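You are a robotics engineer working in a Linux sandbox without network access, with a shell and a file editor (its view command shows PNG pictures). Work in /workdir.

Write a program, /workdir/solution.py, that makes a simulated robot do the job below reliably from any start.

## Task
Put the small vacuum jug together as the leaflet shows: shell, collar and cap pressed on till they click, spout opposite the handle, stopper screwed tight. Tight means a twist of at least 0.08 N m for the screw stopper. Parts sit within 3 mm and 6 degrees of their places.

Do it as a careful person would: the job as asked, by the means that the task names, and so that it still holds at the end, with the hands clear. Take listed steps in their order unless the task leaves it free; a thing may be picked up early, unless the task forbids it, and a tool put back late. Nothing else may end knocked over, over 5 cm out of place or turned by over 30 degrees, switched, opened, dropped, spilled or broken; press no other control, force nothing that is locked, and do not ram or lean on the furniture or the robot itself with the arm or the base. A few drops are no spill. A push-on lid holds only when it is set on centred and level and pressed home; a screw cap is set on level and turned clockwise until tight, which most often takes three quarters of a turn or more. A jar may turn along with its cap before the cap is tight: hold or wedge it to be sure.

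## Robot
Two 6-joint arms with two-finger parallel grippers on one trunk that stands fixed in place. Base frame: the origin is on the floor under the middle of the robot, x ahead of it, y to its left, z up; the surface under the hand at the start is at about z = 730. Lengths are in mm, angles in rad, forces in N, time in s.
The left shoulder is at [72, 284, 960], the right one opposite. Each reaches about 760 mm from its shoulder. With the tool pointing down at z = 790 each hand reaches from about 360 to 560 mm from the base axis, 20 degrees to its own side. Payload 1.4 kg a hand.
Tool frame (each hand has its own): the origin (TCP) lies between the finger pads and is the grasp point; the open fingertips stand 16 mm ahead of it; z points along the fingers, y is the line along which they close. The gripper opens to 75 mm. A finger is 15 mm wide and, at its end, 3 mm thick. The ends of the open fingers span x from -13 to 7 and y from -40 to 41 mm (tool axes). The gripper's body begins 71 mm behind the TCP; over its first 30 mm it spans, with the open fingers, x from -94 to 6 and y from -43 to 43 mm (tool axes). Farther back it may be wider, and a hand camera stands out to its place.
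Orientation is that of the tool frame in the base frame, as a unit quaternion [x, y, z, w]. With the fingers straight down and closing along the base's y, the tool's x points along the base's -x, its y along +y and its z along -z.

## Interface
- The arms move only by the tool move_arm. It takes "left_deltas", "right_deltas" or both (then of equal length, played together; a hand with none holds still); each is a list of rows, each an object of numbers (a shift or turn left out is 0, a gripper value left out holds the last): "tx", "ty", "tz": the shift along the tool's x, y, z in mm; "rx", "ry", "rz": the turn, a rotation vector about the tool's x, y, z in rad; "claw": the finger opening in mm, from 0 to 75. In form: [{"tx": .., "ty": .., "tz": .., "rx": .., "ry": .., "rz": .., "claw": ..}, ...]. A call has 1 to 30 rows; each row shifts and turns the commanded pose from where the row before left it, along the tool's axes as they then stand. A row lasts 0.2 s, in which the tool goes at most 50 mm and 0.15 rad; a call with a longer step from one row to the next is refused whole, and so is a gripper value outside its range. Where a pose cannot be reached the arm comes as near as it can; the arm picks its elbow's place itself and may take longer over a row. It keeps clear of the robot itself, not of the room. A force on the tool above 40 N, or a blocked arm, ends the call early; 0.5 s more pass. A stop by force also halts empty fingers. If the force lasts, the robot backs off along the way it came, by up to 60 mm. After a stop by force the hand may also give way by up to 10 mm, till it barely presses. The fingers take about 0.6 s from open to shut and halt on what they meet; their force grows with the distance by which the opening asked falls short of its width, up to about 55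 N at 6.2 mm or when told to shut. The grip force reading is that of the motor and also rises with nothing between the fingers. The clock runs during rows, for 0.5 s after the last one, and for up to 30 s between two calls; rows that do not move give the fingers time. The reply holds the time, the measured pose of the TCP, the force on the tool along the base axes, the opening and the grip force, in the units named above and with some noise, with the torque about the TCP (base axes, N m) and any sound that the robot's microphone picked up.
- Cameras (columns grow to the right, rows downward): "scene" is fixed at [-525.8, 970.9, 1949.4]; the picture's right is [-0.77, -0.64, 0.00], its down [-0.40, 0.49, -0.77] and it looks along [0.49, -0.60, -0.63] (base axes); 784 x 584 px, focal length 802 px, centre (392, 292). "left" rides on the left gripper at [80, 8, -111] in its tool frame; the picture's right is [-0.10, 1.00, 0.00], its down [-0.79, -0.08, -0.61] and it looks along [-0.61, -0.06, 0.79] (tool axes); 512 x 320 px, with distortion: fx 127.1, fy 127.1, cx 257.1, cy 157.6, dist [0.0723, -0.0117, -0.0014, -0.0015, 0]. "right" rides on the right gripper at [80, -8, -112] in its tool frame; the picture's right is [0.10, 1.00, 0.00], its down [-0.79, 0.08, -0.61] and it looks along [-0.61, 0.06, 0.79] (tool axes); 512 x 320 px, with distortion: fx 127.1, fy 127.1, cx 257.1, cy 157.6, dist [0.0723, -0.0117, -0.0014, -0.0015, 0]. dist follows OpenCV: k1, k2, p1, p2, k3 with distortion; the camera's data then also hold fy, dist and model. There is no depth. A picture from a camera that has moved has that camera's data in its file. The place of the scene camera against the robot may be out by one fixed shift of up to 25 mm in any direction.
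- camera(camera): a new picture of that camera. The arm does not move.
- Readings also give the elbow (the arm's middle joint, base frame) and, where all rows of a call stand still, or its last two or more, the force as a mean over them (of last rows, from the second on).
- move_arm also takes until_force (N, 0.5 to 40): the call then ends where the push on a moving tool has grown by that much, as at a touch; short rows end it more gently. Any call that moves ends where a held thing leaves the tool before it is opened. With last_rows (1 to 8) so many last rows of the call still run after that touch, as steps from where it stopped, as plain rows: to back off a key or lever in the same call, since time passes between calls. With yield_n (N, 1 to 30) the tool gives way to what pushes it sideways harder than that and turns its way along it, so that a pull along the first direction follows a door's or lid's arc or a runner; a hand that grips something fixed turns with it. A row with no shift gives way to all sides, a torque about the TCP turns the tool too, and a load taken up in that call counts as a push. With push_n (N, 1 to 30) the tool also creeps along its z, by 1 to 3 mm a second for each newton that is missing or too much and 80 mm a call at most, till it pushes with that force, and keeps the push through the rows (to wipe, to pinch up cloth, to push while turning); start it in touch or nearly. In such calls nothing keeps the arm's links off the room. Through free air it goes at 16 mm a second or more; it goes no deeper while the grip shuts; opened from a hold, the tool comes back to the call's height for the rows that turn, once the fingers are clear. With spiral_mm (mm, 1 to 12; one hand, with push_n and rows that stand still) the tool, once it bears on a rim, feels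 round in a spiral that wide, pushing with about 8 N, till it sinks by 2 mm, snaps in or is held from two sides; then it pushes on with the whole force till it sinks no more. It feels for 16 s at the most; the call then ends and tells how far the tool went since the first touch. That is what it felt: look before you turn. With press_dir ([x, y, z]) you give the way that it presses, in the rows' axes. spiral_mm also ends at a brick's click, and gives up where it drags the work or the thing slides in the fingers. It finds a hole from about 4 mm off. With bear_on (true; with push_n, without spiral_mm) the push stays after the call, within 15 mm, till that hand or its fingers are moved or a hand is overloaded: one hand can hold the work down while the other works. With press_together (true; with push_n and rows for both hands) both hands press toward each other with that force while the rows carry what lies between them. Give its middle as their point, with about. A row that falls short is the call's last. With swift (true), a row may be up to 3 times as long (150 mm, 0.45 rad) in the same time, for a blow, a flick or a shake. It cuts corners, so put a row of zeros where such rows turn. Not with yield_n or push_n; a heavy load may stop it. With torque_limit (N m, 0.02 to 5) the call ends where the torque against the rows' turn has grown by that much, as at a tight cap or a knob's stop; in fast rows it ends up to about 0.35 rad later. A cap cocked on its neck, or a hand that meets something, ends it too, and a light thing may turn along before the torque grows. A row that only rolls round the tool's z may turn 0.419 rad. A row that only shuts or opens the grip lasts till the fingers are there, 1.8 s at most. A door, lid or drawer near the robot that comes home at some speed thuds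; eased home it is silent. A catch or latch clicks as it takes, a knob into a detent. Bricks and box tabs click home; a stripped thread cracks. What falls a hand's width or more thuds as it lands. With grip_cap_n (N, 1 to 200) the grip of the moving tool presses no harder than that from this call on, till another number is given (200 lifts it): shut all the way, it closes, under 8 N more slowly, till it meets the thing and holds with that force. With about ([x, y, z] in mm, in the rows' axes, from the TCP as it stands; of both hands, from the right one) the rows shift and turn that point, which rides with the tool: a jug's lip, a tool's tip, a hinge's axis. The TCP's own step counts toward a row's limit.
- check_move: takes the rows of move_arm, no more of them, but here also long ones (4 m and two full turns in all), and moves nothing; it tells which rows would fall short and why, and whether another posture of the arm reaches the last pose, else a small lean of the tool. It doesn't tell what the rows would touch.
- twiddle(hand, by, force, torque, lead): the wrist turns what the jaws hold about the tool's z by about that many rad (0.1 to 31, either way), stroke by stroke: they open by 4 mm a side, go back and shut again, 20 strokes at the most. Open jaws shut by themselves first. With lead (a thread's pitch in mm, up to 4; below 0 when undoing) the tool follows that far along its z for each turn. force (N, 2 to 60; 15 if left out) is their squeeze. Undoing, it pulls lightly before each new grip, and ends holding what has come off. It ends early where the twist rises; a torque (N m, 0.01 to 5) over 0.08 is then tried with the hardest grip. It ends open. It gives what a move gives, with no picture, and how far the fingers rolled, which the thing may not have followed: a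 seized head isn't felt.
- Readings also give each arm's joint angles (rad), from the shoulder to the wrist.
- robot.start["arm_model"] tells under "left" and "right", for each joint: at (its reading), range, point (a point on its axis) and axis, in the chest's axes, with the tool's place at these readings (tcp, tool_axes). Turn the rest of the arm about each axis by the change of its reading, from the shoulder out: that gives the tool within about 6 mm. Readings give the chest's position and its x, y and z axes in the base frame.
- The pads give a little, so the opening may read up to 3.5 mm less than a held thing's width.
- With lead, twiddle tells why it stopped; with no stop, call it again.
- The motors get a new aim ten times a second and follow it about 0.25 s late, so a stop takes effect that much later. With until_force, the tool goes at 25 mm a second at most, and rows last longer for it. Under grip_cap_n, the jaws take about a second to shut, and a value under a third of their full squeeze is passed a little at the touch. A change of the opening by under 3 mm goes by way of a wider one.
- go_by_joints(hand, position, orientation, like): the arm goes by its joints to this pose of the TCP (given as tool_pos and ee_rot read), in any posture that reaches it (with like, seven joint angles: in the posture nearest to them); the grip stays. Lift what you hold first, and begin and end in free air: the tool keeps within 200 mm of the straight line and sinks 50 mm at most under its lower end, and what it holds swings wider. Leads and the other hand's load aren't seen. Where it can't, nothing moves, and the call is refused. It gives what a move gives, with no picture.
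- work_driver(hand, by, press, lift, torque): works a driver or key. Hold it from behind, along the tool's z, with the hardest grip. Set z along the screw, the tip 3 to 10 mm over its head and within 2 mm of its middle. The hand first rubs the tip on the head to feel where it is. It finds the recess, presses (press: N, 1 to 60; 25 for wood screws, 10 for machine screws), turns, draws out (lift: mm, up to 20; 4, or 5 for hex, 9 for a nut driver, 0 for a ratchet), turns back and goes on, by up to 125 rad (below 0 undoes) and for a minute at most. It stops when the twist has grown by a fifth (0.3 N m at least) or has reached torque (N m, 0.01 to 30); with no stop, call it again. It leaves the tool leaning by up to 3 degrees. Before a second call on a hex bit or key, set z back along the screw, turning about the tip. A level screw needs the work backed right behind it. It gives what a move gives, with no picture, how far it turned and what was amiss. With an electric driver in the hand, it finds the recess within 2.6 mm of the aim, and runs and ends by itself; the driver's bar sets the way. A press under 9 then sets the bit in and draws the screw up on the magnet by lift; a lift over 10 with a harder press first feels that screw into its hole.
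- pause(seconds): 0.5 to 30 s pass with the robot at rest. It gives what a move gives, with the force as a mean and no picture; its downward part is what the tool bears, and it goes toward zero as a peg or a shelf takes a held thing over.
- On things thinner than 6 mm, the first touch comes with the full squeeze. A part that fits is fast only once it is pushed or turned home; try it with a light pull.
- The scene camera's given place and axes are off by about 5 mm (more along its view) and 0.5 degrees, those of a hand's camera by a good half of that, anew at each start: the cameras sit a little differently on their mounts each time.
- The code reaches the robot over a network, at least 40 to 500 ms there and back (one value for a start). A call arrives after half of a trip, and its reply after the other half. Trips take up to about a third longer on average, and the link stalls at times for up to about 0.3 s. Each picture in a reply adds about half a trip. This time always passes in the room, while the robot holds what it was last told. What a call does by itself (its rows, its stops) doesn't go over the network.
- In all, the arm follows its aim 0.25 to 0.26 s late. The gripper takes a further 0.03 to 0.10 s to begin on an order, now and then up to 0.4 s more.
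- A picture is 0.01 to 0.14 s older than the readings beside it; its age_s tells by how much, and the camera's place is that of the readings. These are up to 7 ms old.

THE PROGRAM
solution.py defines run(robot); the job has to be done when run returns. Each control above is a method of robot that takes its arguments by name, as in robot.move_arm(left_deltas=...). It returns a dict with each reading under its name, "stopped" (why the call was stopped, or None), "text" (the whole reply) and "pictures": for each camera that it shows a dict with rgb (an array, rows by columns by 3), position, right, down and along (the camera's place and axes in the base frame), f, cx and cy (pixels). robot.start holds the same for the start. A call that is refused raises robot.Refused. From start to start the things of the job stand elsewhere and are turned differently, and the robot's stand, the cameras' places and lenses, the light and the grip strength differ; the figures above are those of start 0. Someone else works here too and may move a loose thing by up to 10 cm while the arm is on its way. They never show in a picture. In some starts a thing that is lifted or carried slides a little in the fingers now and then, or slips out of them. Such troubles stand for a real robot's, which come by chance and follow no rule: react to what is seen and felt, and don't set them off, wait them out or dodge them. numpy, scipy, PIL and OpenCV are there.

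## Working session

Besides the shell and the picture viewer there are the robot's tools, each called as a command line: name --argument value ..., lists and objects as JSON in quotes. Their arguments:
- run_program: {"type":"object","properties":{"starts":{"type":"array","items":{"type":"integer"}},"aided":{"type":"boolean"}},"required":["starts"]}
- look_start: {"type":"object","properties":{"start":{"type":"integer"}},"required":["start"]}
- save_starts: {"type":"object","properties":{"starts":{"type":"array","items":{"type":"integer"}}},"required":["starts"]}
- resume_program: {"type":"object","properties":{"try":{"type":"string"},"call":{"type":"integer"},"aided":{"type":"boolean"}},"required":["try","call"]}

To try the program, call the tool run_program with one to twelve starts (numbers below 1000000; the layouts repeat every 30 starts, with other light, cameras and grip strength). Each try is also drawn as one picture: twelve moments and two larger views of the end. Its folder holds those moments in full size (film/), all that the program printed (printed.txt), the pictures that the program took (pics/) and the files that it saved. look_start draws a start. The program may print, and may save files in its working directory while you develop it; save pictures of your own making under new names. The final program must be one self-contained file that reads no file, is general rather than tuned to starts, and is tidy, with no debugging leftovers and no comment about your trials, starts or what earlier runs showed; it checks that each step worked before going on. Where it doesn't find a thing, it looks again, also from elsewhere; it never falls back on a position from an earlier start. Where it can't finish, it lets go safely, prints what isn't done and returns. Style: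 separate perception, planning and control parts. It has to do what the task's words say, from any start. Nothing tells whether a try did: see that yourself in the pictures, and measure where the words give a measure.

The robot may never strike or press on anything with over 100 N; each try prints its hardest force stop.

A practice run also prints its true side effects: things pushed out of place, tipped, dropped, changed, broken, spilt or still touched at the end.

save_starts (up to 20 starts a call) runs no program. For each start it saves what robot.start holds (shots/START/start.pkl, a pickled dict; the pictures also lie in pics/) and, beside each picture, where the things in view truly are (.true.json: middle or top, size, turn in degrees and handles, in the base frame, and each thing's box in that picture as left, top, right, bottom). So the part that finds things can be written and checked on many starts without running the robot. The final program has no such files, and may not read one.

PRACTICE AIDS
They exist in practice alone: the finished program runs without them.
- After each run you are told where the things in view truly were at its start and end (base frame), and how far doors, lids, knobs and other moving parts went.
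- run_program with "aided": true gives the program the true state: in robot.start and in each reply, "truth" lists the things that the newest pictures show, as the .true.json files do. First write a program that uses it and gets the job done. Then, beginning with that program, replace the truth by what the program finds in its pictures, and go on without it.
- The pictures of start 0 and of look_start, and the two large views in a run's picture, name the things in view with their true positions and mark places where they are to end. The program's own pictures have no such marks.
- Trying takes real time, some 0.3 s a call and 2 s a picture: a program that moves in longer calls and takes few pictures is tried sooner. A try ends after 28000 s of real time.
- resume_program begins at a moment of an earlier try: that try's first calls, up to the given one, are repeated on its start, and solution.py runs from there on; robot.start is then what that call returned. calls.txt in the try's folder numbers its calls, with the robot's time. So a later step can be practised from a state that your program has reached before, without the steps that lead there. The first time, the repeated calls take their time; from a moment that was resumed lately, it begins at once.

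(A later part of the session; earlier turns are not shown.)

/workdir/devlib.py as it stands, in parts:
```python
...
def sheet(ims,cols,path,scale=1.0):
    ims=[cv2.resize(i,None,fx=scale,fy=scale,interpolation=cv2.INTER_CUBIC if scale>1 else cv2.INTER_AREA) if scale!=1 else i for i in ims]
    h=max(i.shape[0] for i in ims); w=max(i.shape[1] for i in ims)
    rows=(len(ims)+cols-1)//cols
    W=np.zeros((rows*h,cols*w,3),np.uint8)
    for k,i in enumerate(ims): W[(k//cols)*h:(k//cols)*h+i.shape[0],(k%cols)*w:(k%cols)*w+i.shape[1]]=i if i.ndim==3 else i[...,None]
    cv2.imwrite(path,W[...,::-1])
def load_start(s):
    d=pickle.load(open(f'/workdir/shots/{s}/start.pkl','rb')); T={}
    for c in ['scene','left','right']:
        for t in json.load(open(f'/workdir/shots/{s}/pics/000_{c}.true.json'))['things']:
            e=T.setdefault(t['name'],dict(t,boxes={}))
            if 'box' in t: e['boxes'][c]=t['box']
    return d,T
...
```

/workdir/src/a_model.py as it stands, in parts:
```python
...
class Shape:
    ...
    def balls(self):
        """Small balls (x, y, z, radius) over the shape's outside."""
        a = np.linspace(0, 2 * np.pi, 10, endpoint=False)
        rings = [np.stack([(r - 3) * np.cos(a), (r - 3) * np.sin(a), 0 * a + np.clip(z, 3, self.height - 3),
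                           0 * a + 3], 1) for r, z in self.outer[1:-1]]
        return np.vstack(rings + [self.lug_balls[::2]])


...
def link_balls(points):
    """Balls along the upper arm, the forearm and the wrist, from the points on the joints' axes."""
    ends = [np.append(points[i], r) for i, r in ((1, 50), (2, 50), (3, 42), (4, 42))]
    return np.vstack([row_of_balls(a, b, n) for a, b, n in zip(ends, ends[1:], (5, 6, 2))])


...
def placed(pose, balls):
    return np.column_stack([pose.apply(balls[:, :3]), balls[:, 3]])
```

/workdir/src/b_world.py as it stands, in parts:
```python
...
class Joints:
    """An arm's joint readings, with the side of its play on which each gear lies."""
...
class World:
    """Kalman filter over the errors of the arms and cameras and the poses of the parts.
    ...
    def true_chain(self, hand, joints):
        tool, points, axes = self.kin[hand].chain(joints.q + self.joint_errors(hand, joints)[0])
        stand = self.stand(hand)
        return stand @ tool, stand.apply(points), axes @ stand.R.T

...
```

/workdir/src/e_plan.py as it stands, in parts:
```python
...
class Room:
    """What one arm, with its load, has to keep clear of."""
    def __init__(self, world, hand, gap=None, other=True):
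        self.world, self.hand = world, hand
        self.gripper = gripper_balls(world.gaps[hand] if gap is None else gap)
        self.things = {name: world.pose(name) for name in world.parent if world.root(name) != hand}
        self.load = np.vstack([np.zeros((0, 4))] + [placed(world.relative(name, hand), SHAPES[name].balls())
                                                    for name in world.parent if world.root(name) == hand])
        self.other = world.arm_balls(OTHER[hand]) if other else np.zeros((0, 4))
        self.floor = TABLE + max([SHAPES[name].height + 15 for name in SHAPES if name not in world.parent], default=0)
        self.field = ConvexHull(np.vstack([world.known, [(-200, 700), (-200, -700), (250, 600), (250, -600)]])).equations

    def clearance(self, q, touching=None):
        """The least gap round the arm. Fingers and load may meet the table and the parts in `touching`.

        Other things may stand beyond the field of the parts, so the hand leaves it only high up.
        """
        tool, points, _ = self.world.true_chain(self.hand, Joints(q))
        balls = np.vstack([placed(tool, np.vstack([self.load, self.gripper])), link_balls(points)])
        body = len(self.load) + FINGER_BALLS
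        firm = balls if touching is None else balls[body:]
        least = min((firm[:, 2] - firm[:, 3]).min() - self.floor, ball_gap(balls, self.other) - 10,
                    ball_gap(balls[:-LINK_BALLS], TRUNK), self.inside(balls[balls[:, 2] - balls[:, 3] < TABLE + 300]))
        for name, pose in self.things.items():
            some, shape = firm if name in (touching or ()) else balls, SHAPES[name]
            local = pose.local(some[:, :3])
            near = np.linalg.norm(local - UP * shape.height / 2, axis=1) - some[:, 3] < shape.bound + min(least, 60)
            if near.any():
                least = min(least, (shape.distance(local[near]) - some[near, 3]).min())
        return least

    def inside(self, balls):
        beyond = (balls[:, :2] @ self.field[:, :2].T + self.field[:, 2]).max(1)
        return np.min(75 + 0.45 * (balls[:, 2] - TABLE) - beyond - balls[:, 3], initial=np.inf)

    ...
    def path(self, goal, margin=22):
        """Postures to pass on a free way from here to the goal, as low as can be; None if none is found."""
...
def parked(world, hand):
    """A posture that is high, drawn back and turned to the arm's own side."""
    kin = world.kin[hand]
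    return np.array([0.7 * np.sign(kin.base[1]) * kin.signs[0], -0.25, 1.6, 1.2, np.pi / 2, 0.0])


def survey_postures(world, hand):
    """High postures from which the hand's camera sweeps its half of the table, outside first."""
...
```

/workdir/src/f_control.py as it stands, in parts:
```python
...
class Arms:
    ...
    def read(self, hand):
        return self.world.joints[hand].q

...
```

```bash
cd /workdir; cat src/g_job.py
```

```text
# ======================================================================================
# Job
# ======================================================================================

SEEN = 0.3
SEARCH = [(0, 0), (0, 0)] + [r * np.array([np.cos(2.4 * k), np.sin(2.4 * k)]) for k, r in enumerate(np.linspace(0.7, 2.4, 10))]


class Job:
    """The leaflet's steps."""

    def __init__(self, robot):
        self.world = World(robot.start)
        self.arms = Arms(robot, self.world)
        self.screwed = Thread()

    # ---- looking

    def look(self, *cameras):
        """Takes pictures into the filter. Gives, for each part in view, how well they bear it out."""
        support = {}
        for camera in cameras:
            for name, (value, _) in fit_picture(self.world, self.arms.picture(camera), list(self.world.parent)).items():
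                support[name] = max(value, support.get(name, 0))
        return support

    def confirm(self, name, *cameras):
        if self.look(*cameras).get(name, 0) < SEEN:
            raise Trouble("the %s is not where it should be" % name)

    def check_hold(self, name, hand, *cameras, slide=1.0):
        """Measures anew how the part lies in the fingers."""
        self.feel_hold(name, hand)
        self.world.loosen(name, slide * np.array([1, 0.1, 1, 0.3 * DEG, 1.2 * DEG, 0.3 * DEG]), PINCH)
        self.confirm(name, hand, *cameras)

    def feel_hold(self, name, hand):
        if abs(self.world.gaps[hand] - PARTS[name].width + 1) > 3.5:
            raise Trouble("the fingers do not hold the %s" % name)

    def watch(self, hand, points, busy):
        """Brings a hand's camera to where it sees the points well, clear of the other arm's postures `busy`."""
        world, other = self.world, OTHER[hand]
        keep_off = np.vstack([world.arm_balls(other, Joints(q), OPEN) for q in busy])
        across = (world.tool(other, Joints(busy[-1])) @ world.mount[other]).p - points.mean(0)
        any(self.arms.travel(hand, q) for q in viewpoints(world, hand, points, across, keep_off, 125 + 0.55 * np.ptp(points[:, 2])))

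    def watch_seat(self, name, hand, busy):
        seat, ring = seat_of(self.world, name).p, 28 * np.vstack([np.eye(3)[:2], -np.eye(3)[:2]])
        top = np.clip(headroom(self.world, name) + 14, 0, 30) + SHAPES[name].height
        self.watch(hand, np.vstack([seat + ring, seat + ring + UP * top]), busy)

    def inspect(self, name):
        """Looks at a part from near by till its handle or spout is found."""
        world, across = self.world, None
        for _ in range(3):
            if name not in world.votes:
                return
            points = placed(world.pose(name), SHAPES[name].balls())[:, :3]
            hand = min(HANDS, key=lambda h: np.linalg.norm(points.mean(0) - world.kin[h].base))
            self.park(OTHER[hand])
            any(self.arms.travel(hand, q) for q in viewpoints(world, hand, points, across, distance=190, elevation=60 * DEG))
            self.confirm(name, hand)
            across = (world.tool(hand) @ world.mount[hand]).p - points.mean(0)
        if name in world.votes:
            raise Trouble("it is not clear which way the %s is turned" % name)

    # ---- moving

    def go(self, hand, goal, then=()):
        """Travels to a posture; the other arm first makes room for it and for the postures `then`."""
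        world, other = self.world, OTHER[hand]
        load = Room(world, hand).load
        mine = np.vstack([np.vstack([world.arm_balls(hand, Joints(q), OPEN), placed(world.tool(hand, Joints(q)), load)])
                          for q in [*np.linspace(self.arms.read(hand), goal, 5)[1:], *then]])
        if ball_gap(mine, world.arm_balls(other)) < 35:
            self.park(other)
        if not self.arms.travel(hand, goal):
            self.park(other)
            if not self.arms.travel(hand, goal, (22, 12, 6)):
                raise Trouble("no free way for the %s arm" % hand)

    def park(self, hand):
        if sweep(self.arms.read(hand), parked(self.world, hand)) > 30:
            self.arms.travel(hand, parked(self.world, hand), (22, 12, 6))

    def holding_at(self, name, hand, pose):
        """The tool's pose that gives the held part this pose."""
        return pose @ self.world.relative(hand, name)

    # ---- handling

    def take(self, name, move):
        world, arms, hand = self.world, self.arms, move.hand

        def at(lift=0.0):
            return grasp(name, world.pose(name), move.azimuth, move.pitch).shifted(UP * lift)

        q = arms.posture(hand, at())
        arms.fingers(hand, opening(name))
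        self.go(hand, Room(world, hand).raised(q, SHAPES[name].height - PARTS[name].tip + 30), [q])
        self.confirm(name, hand)
        arms.line(hand, at(9))
        arms.settle(hand, at(6), rounds=1)
        self.confirm(name, hand)
        arms.settle(hand, at(), within=1.2)
        arms.fingers(hand, 0)
        self.feel_hold(name, hand)
        tool, pose = world.tool(hand), world.pose(name)
        aside = tool.local(pose.apply(UP * PARTS[name].tip))[1] * tool.R[:, 1]
        world.put(name, hand, pose.shifted(-aside), [0.3, 0.6, 0.3, 0.2 * DEG, 0.2 * DEG, 1.5 * DEG])
        world.loosen(name, [1.2, 0, 1.2, 0.7 * DEG, 1.2 * DEG, 0.7 * DEG], PINCH)
        arms.weight[hand] = PARTS[name].weight
        arms.follow(hand, [Room(world, hand).raised(arms.read(hand), 28)], 6)
        self.check_hold(name, hand)

    def let_go(self, name, hand, parent):
        world, arms = self.world, self.arms
        arms.weight[hand] = 0
        arms.relax(hand)
        pose = world.pose(name)
        arms.fingers(hand, opening(name))
        world.put(name, parent, pose, [1.5, 1.5, 2, 2 * DEG, 2 * DEG, 3 * DEG])
        room, q = Room(world, hand), arms.read(hand)
        arms.follow(hand, [room.raised(q, h) for h in np.linspace(0, SHAPES[name].height - PARTS[name].tip + 28, 5)[1:]], 7)

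    def put_down(self, name, hand, goal):
        """Stands the held part on the table."""
        arms = self.arms
        q = arms.posture(hand, self.holding_at(name, hand, goal))
        self.go(hand, Room(self.world, hand).raised(q, 28), [q])
        self.check_hold(name, hand, slide=3)
        arms.settle(hand, self.holding_at(name, hand, goal.shifted(UP * 12)), within=2.5)
        for _ in range(3):
            arms.glide(hand, self.holding_at(name, hand, goal.shifted(-2 * UP)))
            if self.world.pose(name).p[2] < TABLE + 1:
                break
        self.let_go(name, hand, None)
        self.world.put_on_table(name, self.world.pose(name).p, 2, self.world.pose(name).yaw)
        self.confirm(name, hand)

    # ---- setting a part on the jug

    def over_seat(self, name, turn, height):
        seat = seat_of(self.world, name)
        return Pose(seat.p + UP * height, seat.R if name == "collar" else turn)

    def height(self, name):
        return self.world.pose(name).p[2] - seat_of(self.world, name).p[2]

    def past(self, name, gate):
        """From the gate to the part's point that has to pass it."""
        own, other, level = gate
        return self.world.pose(name).apply(UP * own) - self.world.pose(other).apply(UP * level)

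    def bring(self, name, hand, turn):
        """Holds the part over the jug, with the other hand's camera looking on."""
        world, arms = self.world, self.arms
        clear = headroom(world, name) + 14
        high, low = (arms.posture(hand, self.holding_at(name, hand, self.over_seat(name, turn, h))) for h in (clear, 0))
        self.go(hand, high, [low])
        self.feel_hold(name, hand)
        self.watch_seat(name, OTHER[hand], [high, low])
        self.check_hold(name, hand, OTHER[hand], slide=3)
        if self.past(name, PARTS[name].gates[0])[2] > 20:
            arms.settle(hand, self.holding_at(name, hand, self.over_seat(name, turn, clear - 4)), world.relative(name, hand).p, 1.5)

    def tap(self, name, hand, turn, gate, offset, free, look):
        """Aims the part at a gate from a little above, and dips it in."""
        world, arms = self.world, self.arms
        own, other, level = gate

        def start():
            goal = self.over_seat(name, turn, 0)
            goal.p = world.pose(other).apply(UP * level) + np.append(offset, -own)
            return arms.dipped(hand, arms.posture(hand, self.holding_at(name, hand, goal)), -7)

        def miss():
            _, points, axes = world.true_chain(hand, world.joints[hand])
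            course = np.cross(axes[1], world.pose(name).apply(UP * own) - points[1])
            away = self.past(name, gate)
            return np.linalg.norm((away - course * away[2] / course[2])[:2] - offset) + max(0, abs(away[2] - 7) - 4)

        if self.past(name, gate)[2] > 12:
            arms.glide(hand, world.tool(hand, Joints(start())))
        elif self.past(name, gate)[2] < 3:
            arms.dip(hand, self.past(name, gate)[2] - 6)
        if look:
            arms.sway(hand, [start()], learn=0.6 * free)
            self.check_hold(name, hand, OTHER[hand])
        for turn_no in range(8):
            if miss() < (0.4 if free else 0.8) + 0.06 * turn_no:
                break
            arms.sway(hand, [start()], learn=0.45 if free else 0.2)
        for _ in range(2):
            arms.dip(hand, self.past(name, gate)[2] + 6)
            if self.past(name, gate)[2] < -3:
                break

    def thread(self, name, hand, turn):
        """Takes the part through its gates."""
        gates = PARTS[name].gates
        misses = dict.fromkeys(gates, 0)
        while ahead := [gate for gate in gates if self.past(name, gate)[2] > -3]:
            gate = ahead[0]
            if misses[gate] == len(SEARCH):
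                raise Trouble("the %s does not go on the %s" % (name, gate[1]))
            if misses[gate]:
                self.jostle(gate[1])
            self.tap(name, hand, turn, gate, np.array(SEARCH[misses[gate]]), gate is gates[0], gate is gates[0] or misses[gate])
            self.feel_hold(name, hand)
            misses[gate] += 1

    def jostle(self, name):
        """Allows for what a touch may have done to the jug."""
        self.world.loosen("foot", [0.7, 0.7, 0, 0, 0, 0.5 * DEG])
        if name == "liner":
            self.world.loosen(name, [0.2, 0.2, 0, 0.3 * DEG, 0.3 * DEG, 0])

    def sink(self, name, hand, turn, level=-2):
        """Lowers the part till it rests, or to a level above its seat."""
        while (height := self.height(name)) > level + 3:
            self.arms.glide(hand, self.holding_at(name, hand, self.over_seat(name, turn, max(height - 16, level))))
            if height - self.height(name) < 1.5:
                break

    def press(self, name, hand, forces):
        """Bears on the part with growing force, till it clicks."""
        arms, q = self.arms, self.arms.read(hand)
        per_newton = arms.strain(hand, self.world.pose(name).p, -UP)
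        for before, force in zip((0,) + forces, forces):
            if "snap" in arms.heard:
                break
            arms.sway(hand, [q + per_newton * before, q + per_newton * force], 2, strength=1.1)

    def set_on(self, name, hand, turn):
        part = PARTS[name]
        self.bring(name, hand, turn)
        self.arms.heard.clear()
        self.thread(name, hand, turn)
        if name == "stopper":
            return self.start_thread(hand, turn)
        self.sink(name, hand, turn)
        if part.clicks:
            self.press(name, hand, (4, 8, 12, 16, 21, 26))
            if "snap" not in self.arms.heard:
                raise Trouble("the %s did not click" % name)
        elif self.height(name) > 1.5:
            self.press(name, hand, (3,))
        self.let_go(name, hand, part.on)
        self.jostle(None)
        self.check_seat(name, hand, OTHER[hand])

    def start_thread(self, hand, turn):
        """Lets the stopper go just above its thread, on which it centres itself."""
        self.sink("stopper", hand, turn, Thread.DEPTH + 4.5)
        self.let_go("stopper", hand, "collar")
        self.check_thread(Thread.DEPTH, hand, OTHER[hand])

    def check_thread(self, height, *cameras):
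        """Measures how high the stopper stands on its thread."""
        world, seat = self.world, seat_of(self.world, "stopper")
        world.put("stopper", "collar", seat.shifted(UP * height), [0.8, 0.8, 2, 1.5 * DEG, 1.5 * DEG, 0])
        self.confirm("stopper", *cameras)
        if world.pose("stopper").tilt > 4 * DEG or self.height("stopper") > Thread.DEPTH + 2.5:
            raise Trouble("the stopper does not sit on its thread")
        return self.height("stopper")

    def stroke(self, hand, pitch, azimuths, thread):
        """Grips the stopper and turns it till the wrist's range ends or it is tight. Gives the last azimuth."""
        world, arms, azimuth = self.world, self.arms, azimuths[0]
        arms.settle(hand, stopper_grasp(world, azimuth, pitch, thread.height))
        arms.fingers(hand, 0)
        self.feel_hold("stopper", hand)
        while azimuth > azimuths[-1] + 0.5 * DEG and not thread.tight:
            step = min(thread.step, azimuth - azimuths[-1])
            azimuth -= step
            arms.follow(hand, [arms.posture(hand, stopper_grasp(world, azimuth, pitch, thread.height - thread.bearing))], 12)
            thread.note(step, arms.twist(hand, world.pose("stopper").p))
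        arms.relax(hand)
        arms.fingers(hand, opening("stopper"))
        return azimuth

    def screw(self):
        """Screws the stopper down stroke by stroke."""
        world, arms, thread = self.world, self.arms, self.screwed
        hand, pitch, azimuths = plan_strokes(world)

        def postures(run):
            return [arms.posture(hand, stopper_grasp(world, azimuth, pitch, thread.height + 2)) for azimuth in run]

        busy = postures(azimuths)
        arms.fingers(hand, opening("stopper"))
        self.go(hand, Room(world, hand).raised(busy[0], 40), busy)
        self.watch_seat("stopper", OTHER[hand], busy[::2] + [busy[len(busy) // 2]])
        arms.follow(hand, busy[:1], 8)
        while not thread.tight:
            if thread.turned > 3 * thread.TURNS:
                raise Trouble("the stopper does not get tight")
            thread.seen(self.check_thread(thread.height, hand, OTHER[hand]))
            last = self.stroke(hand, pitch, azimuths, thread)
            self.jostle(None)
            self.note(thread)
            if not thread.tight:
                arms.follow(hand, postures(azimuths[azimuths > last - DEG][::-1]), 20)
        arms.follow(hand, [Room(world, hand).raised(arms.read(hand), 40)], 8)
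        world.put("stopper", "collar", seat_of(world, "stopper"), [0.8, 0.8, 2, 1.5 * DEG, 1.5 * DEG, 0])
        self.check_seat("stopper", hand, OTHER[hand])

    def check_seat(self, name, *cameras):
        """Makes sure that the part sits in its place, and from then on takes it to be there."""
        world, part = self.world, PARTS[name]
        self.confirm(name, *cameras)
        pose, seat = world.pose(name), seat_of(world, name)
        if np.linalg.norm(pose.p - seat.p) > 3.5 or pose.tilt > 4 * DEG:
            raise Trouble("the %s does not sit in its place" % name)
        world.put(name, part.on, Pose(np.append((pose.p + seat.p)[:2] / 2, seat.p[2]), rot(UP * pose.yaw)),
                  [0.7, 0.7, 0.3, 0.4 * DEG, 0.4 * DEG, 2 * DEG])

    def fit(self, name):
        for needed in {"shell": ("shell", "collar"), "collar": ("collar",)}.get(name, ()):
            self.inspect(needed)
        for _ in range(3):
            move, last = plan_move(self.world, name)
            self.take(name, move)
            if last:
                return self.set_on(name, move.hand, move.goal.R)
            self.put_down(name, move.hand, move.goal)
        raise Trouble("the %s cannot be brought to the jug" % name)

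    def place_foot(self):
        move = plan_site(self.world)
        if move is not None:
            self.take("foot", move)
            self.put_down("foot", move.hand, move.goal)
```

```bash
cd /workdir; cat devlib.py dv.py harness.py build.py rep.sh replay.py pri.py; ls runs | tail -30; ls runs/038_start66; cat runs/038_start66/out.txt | head -30
```

```text
import numpy as np, pickle, cv2, json
from scipy.spatial.transform import Rotation as Rot
def sheet(ims,cols,path,scale=1.0):
    ims=[cv2.resize(i,None,fx=scale,fy=scale,interpolation=cv2.INTER_CUBIC if scale>1 else cv2.INTER_AREA) if scale!=1 else i for i in ims]
    h=max(i.shape[0] for i in ims); w=max(i.shape[1] for i in ims)
    rows=(len(ims)+cols-1)//cols
    W=np.zeros((rows*h,cols*w,3),np.uint8)
    for k,i in enumerate(ims): W[(k//cols)*h:(k//cols)*h+i.shape[0],(k%cols)*w:(k%cols)*w+i.shape[1]]=i if i.ndim==3 else i[...,None]
    cv2.imwrite(path,W[...,::-1])
def load_start(s):
    d=pickle.load(open(f'/workdir/shots/{s}/start.pkl','rb')); T={}
    for c in ['scene','left','right']:
        for t in json.load(open(f'/workdir/shots/{s}/pics/000_{c}.true.json'))['things']:
            e=T.setdefault(t['name'],dict(t,boxes={}))
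            if 'box' in t: e['boxes'][c]=t['box']
    return d,T
def rect_view(pic,target,half,n=300):
    """virtual upright camera looking at target; half = half width in mm at the target"""
    C=np.array(pic['position'],float); a=np.array(target,float)-C; D=np.linalg.norm(a); a/=D
    r=np.cross(a,[0,0,1.]); r/=np.linalg.norm(r); dn=np.cross(a,r)
    g=(np.arange(n)-(n-1)/2)*2*half/n
    P=np.array(target)+g[None,:,None]*r+g[:,None,None]*dn
    Rm=np.array([pic['right'],pic['down'],pic['along']]); q=(P-C)@Rm.T
    x=q[...,0]/q[...,2]; y=q[...,1]/q[...,2]
    if 'dist' in pic:
        k1,k2,p1,p2,k3=pic['dist']; r2=x*x+y*y; f=1+k1*r2+k2*r2*r2
        x,y=x*f+2*p1*x*y+p2*(r2+2*x*x), y*f+p1*(r2+2*y*y)+2*p2*x*y
    im=cv2.remap(pic['rgb'],(x*pic['f']+pic['cx']).astype('f4'),(y*pic['f']+pic['cy']).astype('f4'),cv2.INTER_CUBIC)
    return im,np.degrees(np.arcsin(-a[2])),D
import build, numpy as np, cv2, pickle
S=build.load()
from devlib import sheet, load_start
from geo import NAMES, truth_pos
np.set_printoptions(suppress=True,linewidth=200,precision=2)
def truth_table(things):
    out={}
    for t in things:
        if t['name'] in NAMES:
            n=NAMES[t['name']]; out[n]=(truth_pos(t),np.radians(t['yaw'])+(np.pi if n=='shell' else 0),t['tilt'])
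    return out
def read_pose(r,h): return S.Pose(r[h+'_tool_pos'],S.Rotation.from_quat(r[h+'_ee_rot']).as_matrix())
def overlay(W,pic,scale=2,balls=False,names=None,crop=None):
    im=cv2.resize(pic.rgb,None,fx=scale,fy=scale,interpolation=cv2.INTER_CUBIC)
    for o in S.outlines(W,pic,names if names is not None else list(W.parent)):
        for (u,v),w in zip((o.pixels+.5)*scale-.5,o.weights):
            cv2.circle(im,(int(round(u)),int(round(v))),0 if scale<4 else 1,(0,255,0) if w>.7 else (0,255,255),-1)
    if balls:
        cam=pic.frame[0]; h,w=pic.rgb.shape[:2]
        u,v=np.meshgrid(np.arange(w),np.arange(h)); px=np.stack([u,v],-1).reshape(-1,1,2).astype('f4')
        K=np.array([[pic.focal[0],0,pic.centre[0]],[0,pic.focal[1],pic.centre[1]],[0,0,1]])
        xy=cv2.undistortPoints(px,K,pic.dist).reshape(-1,2); P=cam.apply(np.c_[xy,np.ones(len(xy))]*3000)
        m=np.concatenate([S.behind_balls(pic.arms,p,cam.p) for p in np.array_split(P,20)]).reshape(h,w)
        m=cv2.resize(m.astype('u1'),None,fx=scale,fy=scale,interpolation=cv2.INTER_NEAREST)
        cv2.drawContours(im,cv2.findContours(m,cv2.RETR_LIST,cv2.CHAIN_APPROX_NONE)[0],-1,(255,0,255),1)
    if crop is not None: im=im[crop[1]*scale:crop[3]*scale,crop[0]*scale:crop[2]*scale]
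    return im
def side_view(W,pic,name,pose=None,px=4,draw=True,span=None):
    """picture warped onto the vertical plane through the part's axis that faces the camera"""
    S.outlines(W,pic,[]); cam=pic.frame[0]; P=pose or pic.poses[name]; sh=S.SHAPES[name]; eye=P.local(cam.p)
    a=S.unit(eye*[1,1,0]); r=np.cross(S.UP,a); w,z0,z1=span or (sh.radius+8,-12,sh.height+14)
    x=np.arange(-w,w,1/px); z=np.arange(z1,z0,-1/px)
    X=P.apply(x[None,:,None]*r+z[:,None,None]*S.UP)
    im=cv2.remap(pic.rgb,pic.project(cam.local(X)).astype('f4'),None,cv2.INTER_CUBIC)
    im=(255*np.clip(im/max(np.percentile(im,99),60),0,1)**.8).astype('u1')
    if draw:
        pts=sh.body_outline(eye,3)[0]; t=(eye@a)/((eye-pts)@a); Q=eye+(pts-eye)*t[:,None]
        for u,v in zip((Q@r+w)*px,(z1-Q[:,2])*px): cv2.circle(im,(int(round(u)),int(round(v))),0,(0,255,0),-1)
    for zz in range(int(z0/10)*10,int(z1),10): cv2.putText(im,str(zz),(0,int((z1-zz)*px)+4),0,.3,(255,0,0))
    return im,np.degrees(np.arctan2(eye[2]-sh.height/2,np.hypot(*eye[:2]))),np.linalg.norm(eye-S.UP*sh.height/2)
def replay(run,cb=None):
    from harness import read_log
    L=read_log(f'/workdir/runs/{run}/log.pk') if not run.startswith('006') else pickle.load(open(f'/workdir/runs/{run}/log.pkl','rb'))
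    W=S.World(L[0][2]); pics=[]; seen={}
    for i,(k,a,r) in enumerate(L):
        for n,(p,y,t) in truth_table(r.get('truth') or []).items():
            if t: W.forget(n)
            elif n not in W.parent or np.linalg.norm(p-seen[n])>4: W.put_on_table(n,p[:2],2); seen[n]=p
        if 'left_tool_pos' in r and i:
            for h in S.HANDS: W.note_tool(h,read_pose(r,h)); W.gaps[h]=r[h+'_finger_gap']
        for c,d in (r.get('pictures') or {}).items():
            pic=W.stamp(S.Picture(c,d)); v=S.fit_picture(W,pic,list(W.parent)); S.outlines(W,pic,[])
            pics.append((i,pic,v,{n:pic.frame[0].inv()@p for n,p in pic.poses.items()}))
            if cb: cb(W,i,pic,v)
    return W,pics
"""dev wrapper: logs every call for offline study"""
import pickle, zlib, numpy as np, time
class Logged:
    def __init__(s,robot,first=0):
        s.robot=robot; s.start=robot.start; s.Refused=robot.Refused; s.n=first; s.f=open('log.pk','wb'); s.dump('start',{},robot.start); s.truth={}; s.note(robot.start)
    def dump(s,k,a,r): pickle.dump((k,a,r),s.f); s.f.flush()
    def note(s,r):
        for t in r.get('truth') or []: s.truth[t['name']]=dict(t,call=s.n)
    def __getattr__(s,k):
        def call(**a):
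            r=getattr(s.robot,k)(**a); s.n+=1; s.dump(k,a,r); s.note(r); return r
        return call
def read_log(path):
    out=[]
    with open(path,'rb') as f:
        while True:
            try: out.append(pickle.load(f))
            except Exception: return out
import sys,glob
def source(): return ''.join(open(f).read() for f in sorted(glob.glob('/workdir/src/[a-z]_*.py')))
def load():
    import types
    m=types.ModuleType('S'); sys.modules['S']=m
    for f in sorted(glob.glob('/workdir/src/[a-z]_*.py')): exec(compile(open(f).read(),f,'exec'),m.__dict__)
    return m
if __name__=='__main__':
    open('/workdir/solution.py','w').write(source())
#!/bin/bash
# rep.sh RUNNO : compact report
for d in $(ls -d runs/$1_start* | sort -V); do echo "== $d $(grep -c DONE $d/out.txt) $(grep STATE $d/out.txt | tail -1)"; grep -E "TROUBLE|trouble |CRASH|#stroke.*True|HEARD.*(pop|thud|crack)|STOP|RESYNC|Error" $d/out.txt | cut -c1-${2:-230}; done
"""exact offline replay of a run with the current src: python replay.py RUN [calls to save]; output in rp/RUN"""
import sys,os,shutil
sys.path.insert(0,'/workdir')
from harness import read_log
run=sys.argv[1]; L=read_log(f'/workdir/runs/{run}/log.pk')
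class Fake:
    log=True; Refused=RuntimeError; start=L[0][2]; n=0
    def __getattr__(s,k):
        def call(**a):
            s.n+=1
            if s.n>=len(L) or L[s.n][0]!=k or L[s.n][1]!=a: print(run,'diverged at',s.n,'of',len(L)); os._exit(0)
            return L[s.n][2]
        return call
d=f'/workdir/rp/{run}'; shutil.rmtree(d,ignore_errors=True); os.makedirs(d); os.chdir(d)
import dj; dj.SAVE_AT+=list(map(int,sys.argv[2:])); dj.cv2.imwrite=lambda *a:0; dj.overlay=lambda *a:dj.np.zeros((1,1,3))
g={}; exec(open(f'/workdir/runs/{run}/solution.py').read(),g); g['run'](Fake()); os.remove('log.pk'); print(run,'ok')
"""priors + pictures of logged looks"""
from dv import *
from harness import read_log
import os
def looks(run):
    d=f'/workdir/rp/{run}' if os.path.exists(f'/workdir/rp/{run}/priors.pk') else f'/workdir/runs/{run}'
    L=read_log(f'/workdir/runs/{run}/log.pk'); first=True
    for n,cam,name,where,state in read_log(d+'/priors.pk'):
        if n>=len(L) or cam not in (L[n][2].get('pictures') or {}): continue
        yield n,cam,name,where,state,L[n][2]
def world(state):
    W=S.World.__new__(S.World); W.__dict__.update(pickle.loads(pickle.dumps(state))); return W
def picture(W,cam,reply):
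    p=S.Picture(cam,reply['pictures'][cam]); p.joints,p.gaps=dict(W.joints),dict(W.gaps); return p
032_start15
033_start0
033_start1
033_start15
033_start2
034_start15
035_start0
035_start10
035_start11
035_start12
035_start3
035_start4
035_start5
035_start7
035_start8
035_start9
036_start3
037_start3
038_start66
038_start73
038_start74
038_start76
038_start77
038_start78
038_start79
038_start80
038_start81
038_start82
038_start83
038_start84
calls.txt
film
film.png
log.pk
out.txt
pics
printed.txt
solution.py
[1] park/travel l [273.3 481.3 1095.1] F [-0.3 -0.5 -2.8] gap 75.0  
[2] park/travel r [282.0 -458.9 1097.9] F [0.4 0.2 2.5] gap 75.0  
[3] park/travel r [273.3 -478.8 1092.6] F [0.1 2.2 2.6] gap 75.0  
[4] #n 3
[4] #ok False
[5] #ok False
[6] #ok False
[7] #n 3
[7] #ok False
[8] #ok False
[9] #ok False
```

View /workdir/start0/pics/000_scene.png

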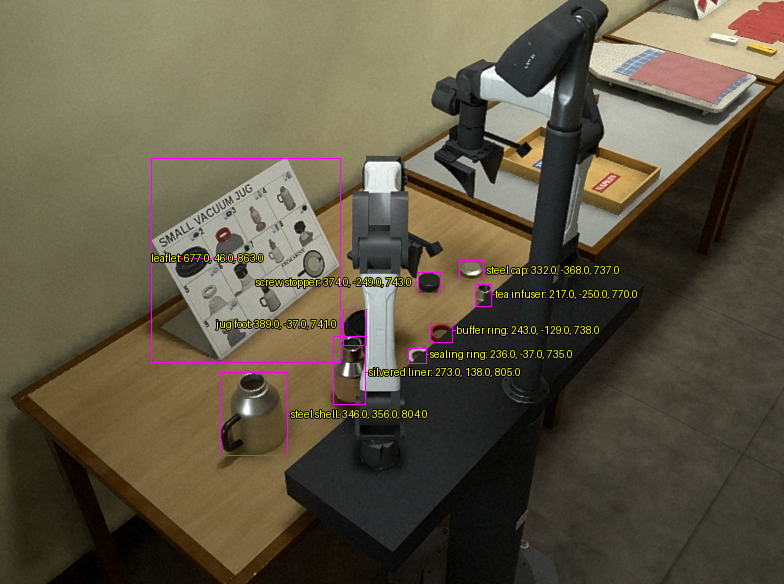

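```bash
cd /workdir; cat > t20.py <<'E'
from dv import *
from S import *
d,T=load_start(0)
W=World(d)
for h in HANDS: W.joints[h]=Joints(parked(W,h))
for h in HANDS:
    R=Room(W,h); print(h,'floor',R.floor,'park clearance',R.clearance(parked(W,h)))
    for q in survey_postures(W,h):
        tool,points,_=W.true_chain(h,Joints(q)); balls=np.vstack([placed(tool,R.gripper),link_balls(points)])
        print(q/DEG,R.clearance(q),(balls[:,2]-balls[:,3]).min(),(balls[:-LINK_BALLS,2]-balls[:-LINK_BALLS,3]).min(),R.inside(balls[balls[:,2]-balls[:,3]<TABLE+300]),R.path(q) is not None)
print(W.kin['left'].base, W.kin['left'].limits/DEG)
E
OMP_NUM_THREADS=1 python t20.py
```

```text
left floor 895.0 park clearance 15.100000000000023
[-19.99  -8.54 114.7   48.    90.01   0.  ] 15.100000000000023 910.1 956.2454157379464 65.95073734875314 False
[ 16.04  21.24  79.11  70.59  84.4  -33.56] -33.553735555631796 910.1 957.195155337636 -33.553735555631796 False
[ 55.03  -3.63 111.19  46.29 106.77  31.26] 15.100000000000023 910.1 956.0076611730603 135.83941989273137 False
right floor 895.0 park clearance 15.100000000000023
[-20.01  -8.54 114.68  48.03  90.    -0.01] 15.100000000000023 910.1 956.2468627903968 65.96018888046723 False
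[ 16.03  21.26  79.07  70.62  84.4  -33.57] -33.56018783339497 910.1 957.1877002344814 -33.56018783339497 False
[ 55.02  -3.64 111.18  46.31 106.76  31.26] 15.100000000000023 910.1 956.0331882057236 135.83279270787148 False
[ 59.9 299.8 919.2] [[-148.    173.  ]
 [ -88.    118.  ]
 [  18.76  175.  ]
 [ -88.     88.  ]
 [   2.    178.  ]
 [-118.    118.  ]]
```

```bash
cd /workdir; python - <<'E'
import re
p='src/e_plan.py'; s=open(p).read()
s=s.replace("[(-200, 700), (-200, -700), (250, 600), (250, -600)]","[(-200, 700), (-200, -700), (250, 600), (250, -600), (440, 300), (440, -300)]")
s=s.replace("least = min((firm[:, 2] - firm[:, 3]).min() - self.floor,","least = min((firm[:, 2] - firm[:, 3])[:-LINK_BALLS].min() - self.floor,")
open(p,'w').write(s)
E
OMP_NUM_THREADS=1 python t20.py; python - <<'E'
import sys; sys.path.insert(0,'/workdir')
from devlib import *
ims=[]
for s in (0,7,14,22):
    d,T=load_start(s); ims+=[d['pictures']['left']['rgb'],d['pictures']['right']['rgb']]
sheet(ims[:6],3,'/workdir/v/a.png')
E
```

```text
left floor 895.0 park clearance 190.48223872348126
[-19.99  -8.54 114.7   48.    90.01   0.  ] 61.24541573794636 910.1 956.2454157379464 190.7443072609993 True
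[ 16.04  21.24  79.11  70.59  84.4  -33.56] 62.19515533763604 910.1 957.195155337636 156.4462644443682 True
[ 55.03  -3.63 111.19  46.29 106.77  31.26] 61.00766117306034 910.1 956.0076611730603 325.83941989273137 True
right floor 895.0 park clearance 190.39990593645643
[-20.01  -8.54 114.68  48.03  90.    -0.01] 61.24686279039679 910.1 956.2468627903968 190.5240299534752 True
[ 16.03  21.26  79.07  70.62  84.4  -33.57] 62.18770023448144 910.1 957.1877002344814 156.43981216660504 True
[ 55.02  -3.64 111.18  46.31 106.76  31.26] 61.033188205723604 910.1 956.0331882057236 325.8327927078715 True
[ 59.9 299.8 919.2] [[-148.    173.  ]
 [ -88.    118.  ]
 [  18.76  175.  ]
 [ -88.     88.  ]
 [   2.    178.  ]
 [-118.    118.  ]]
```

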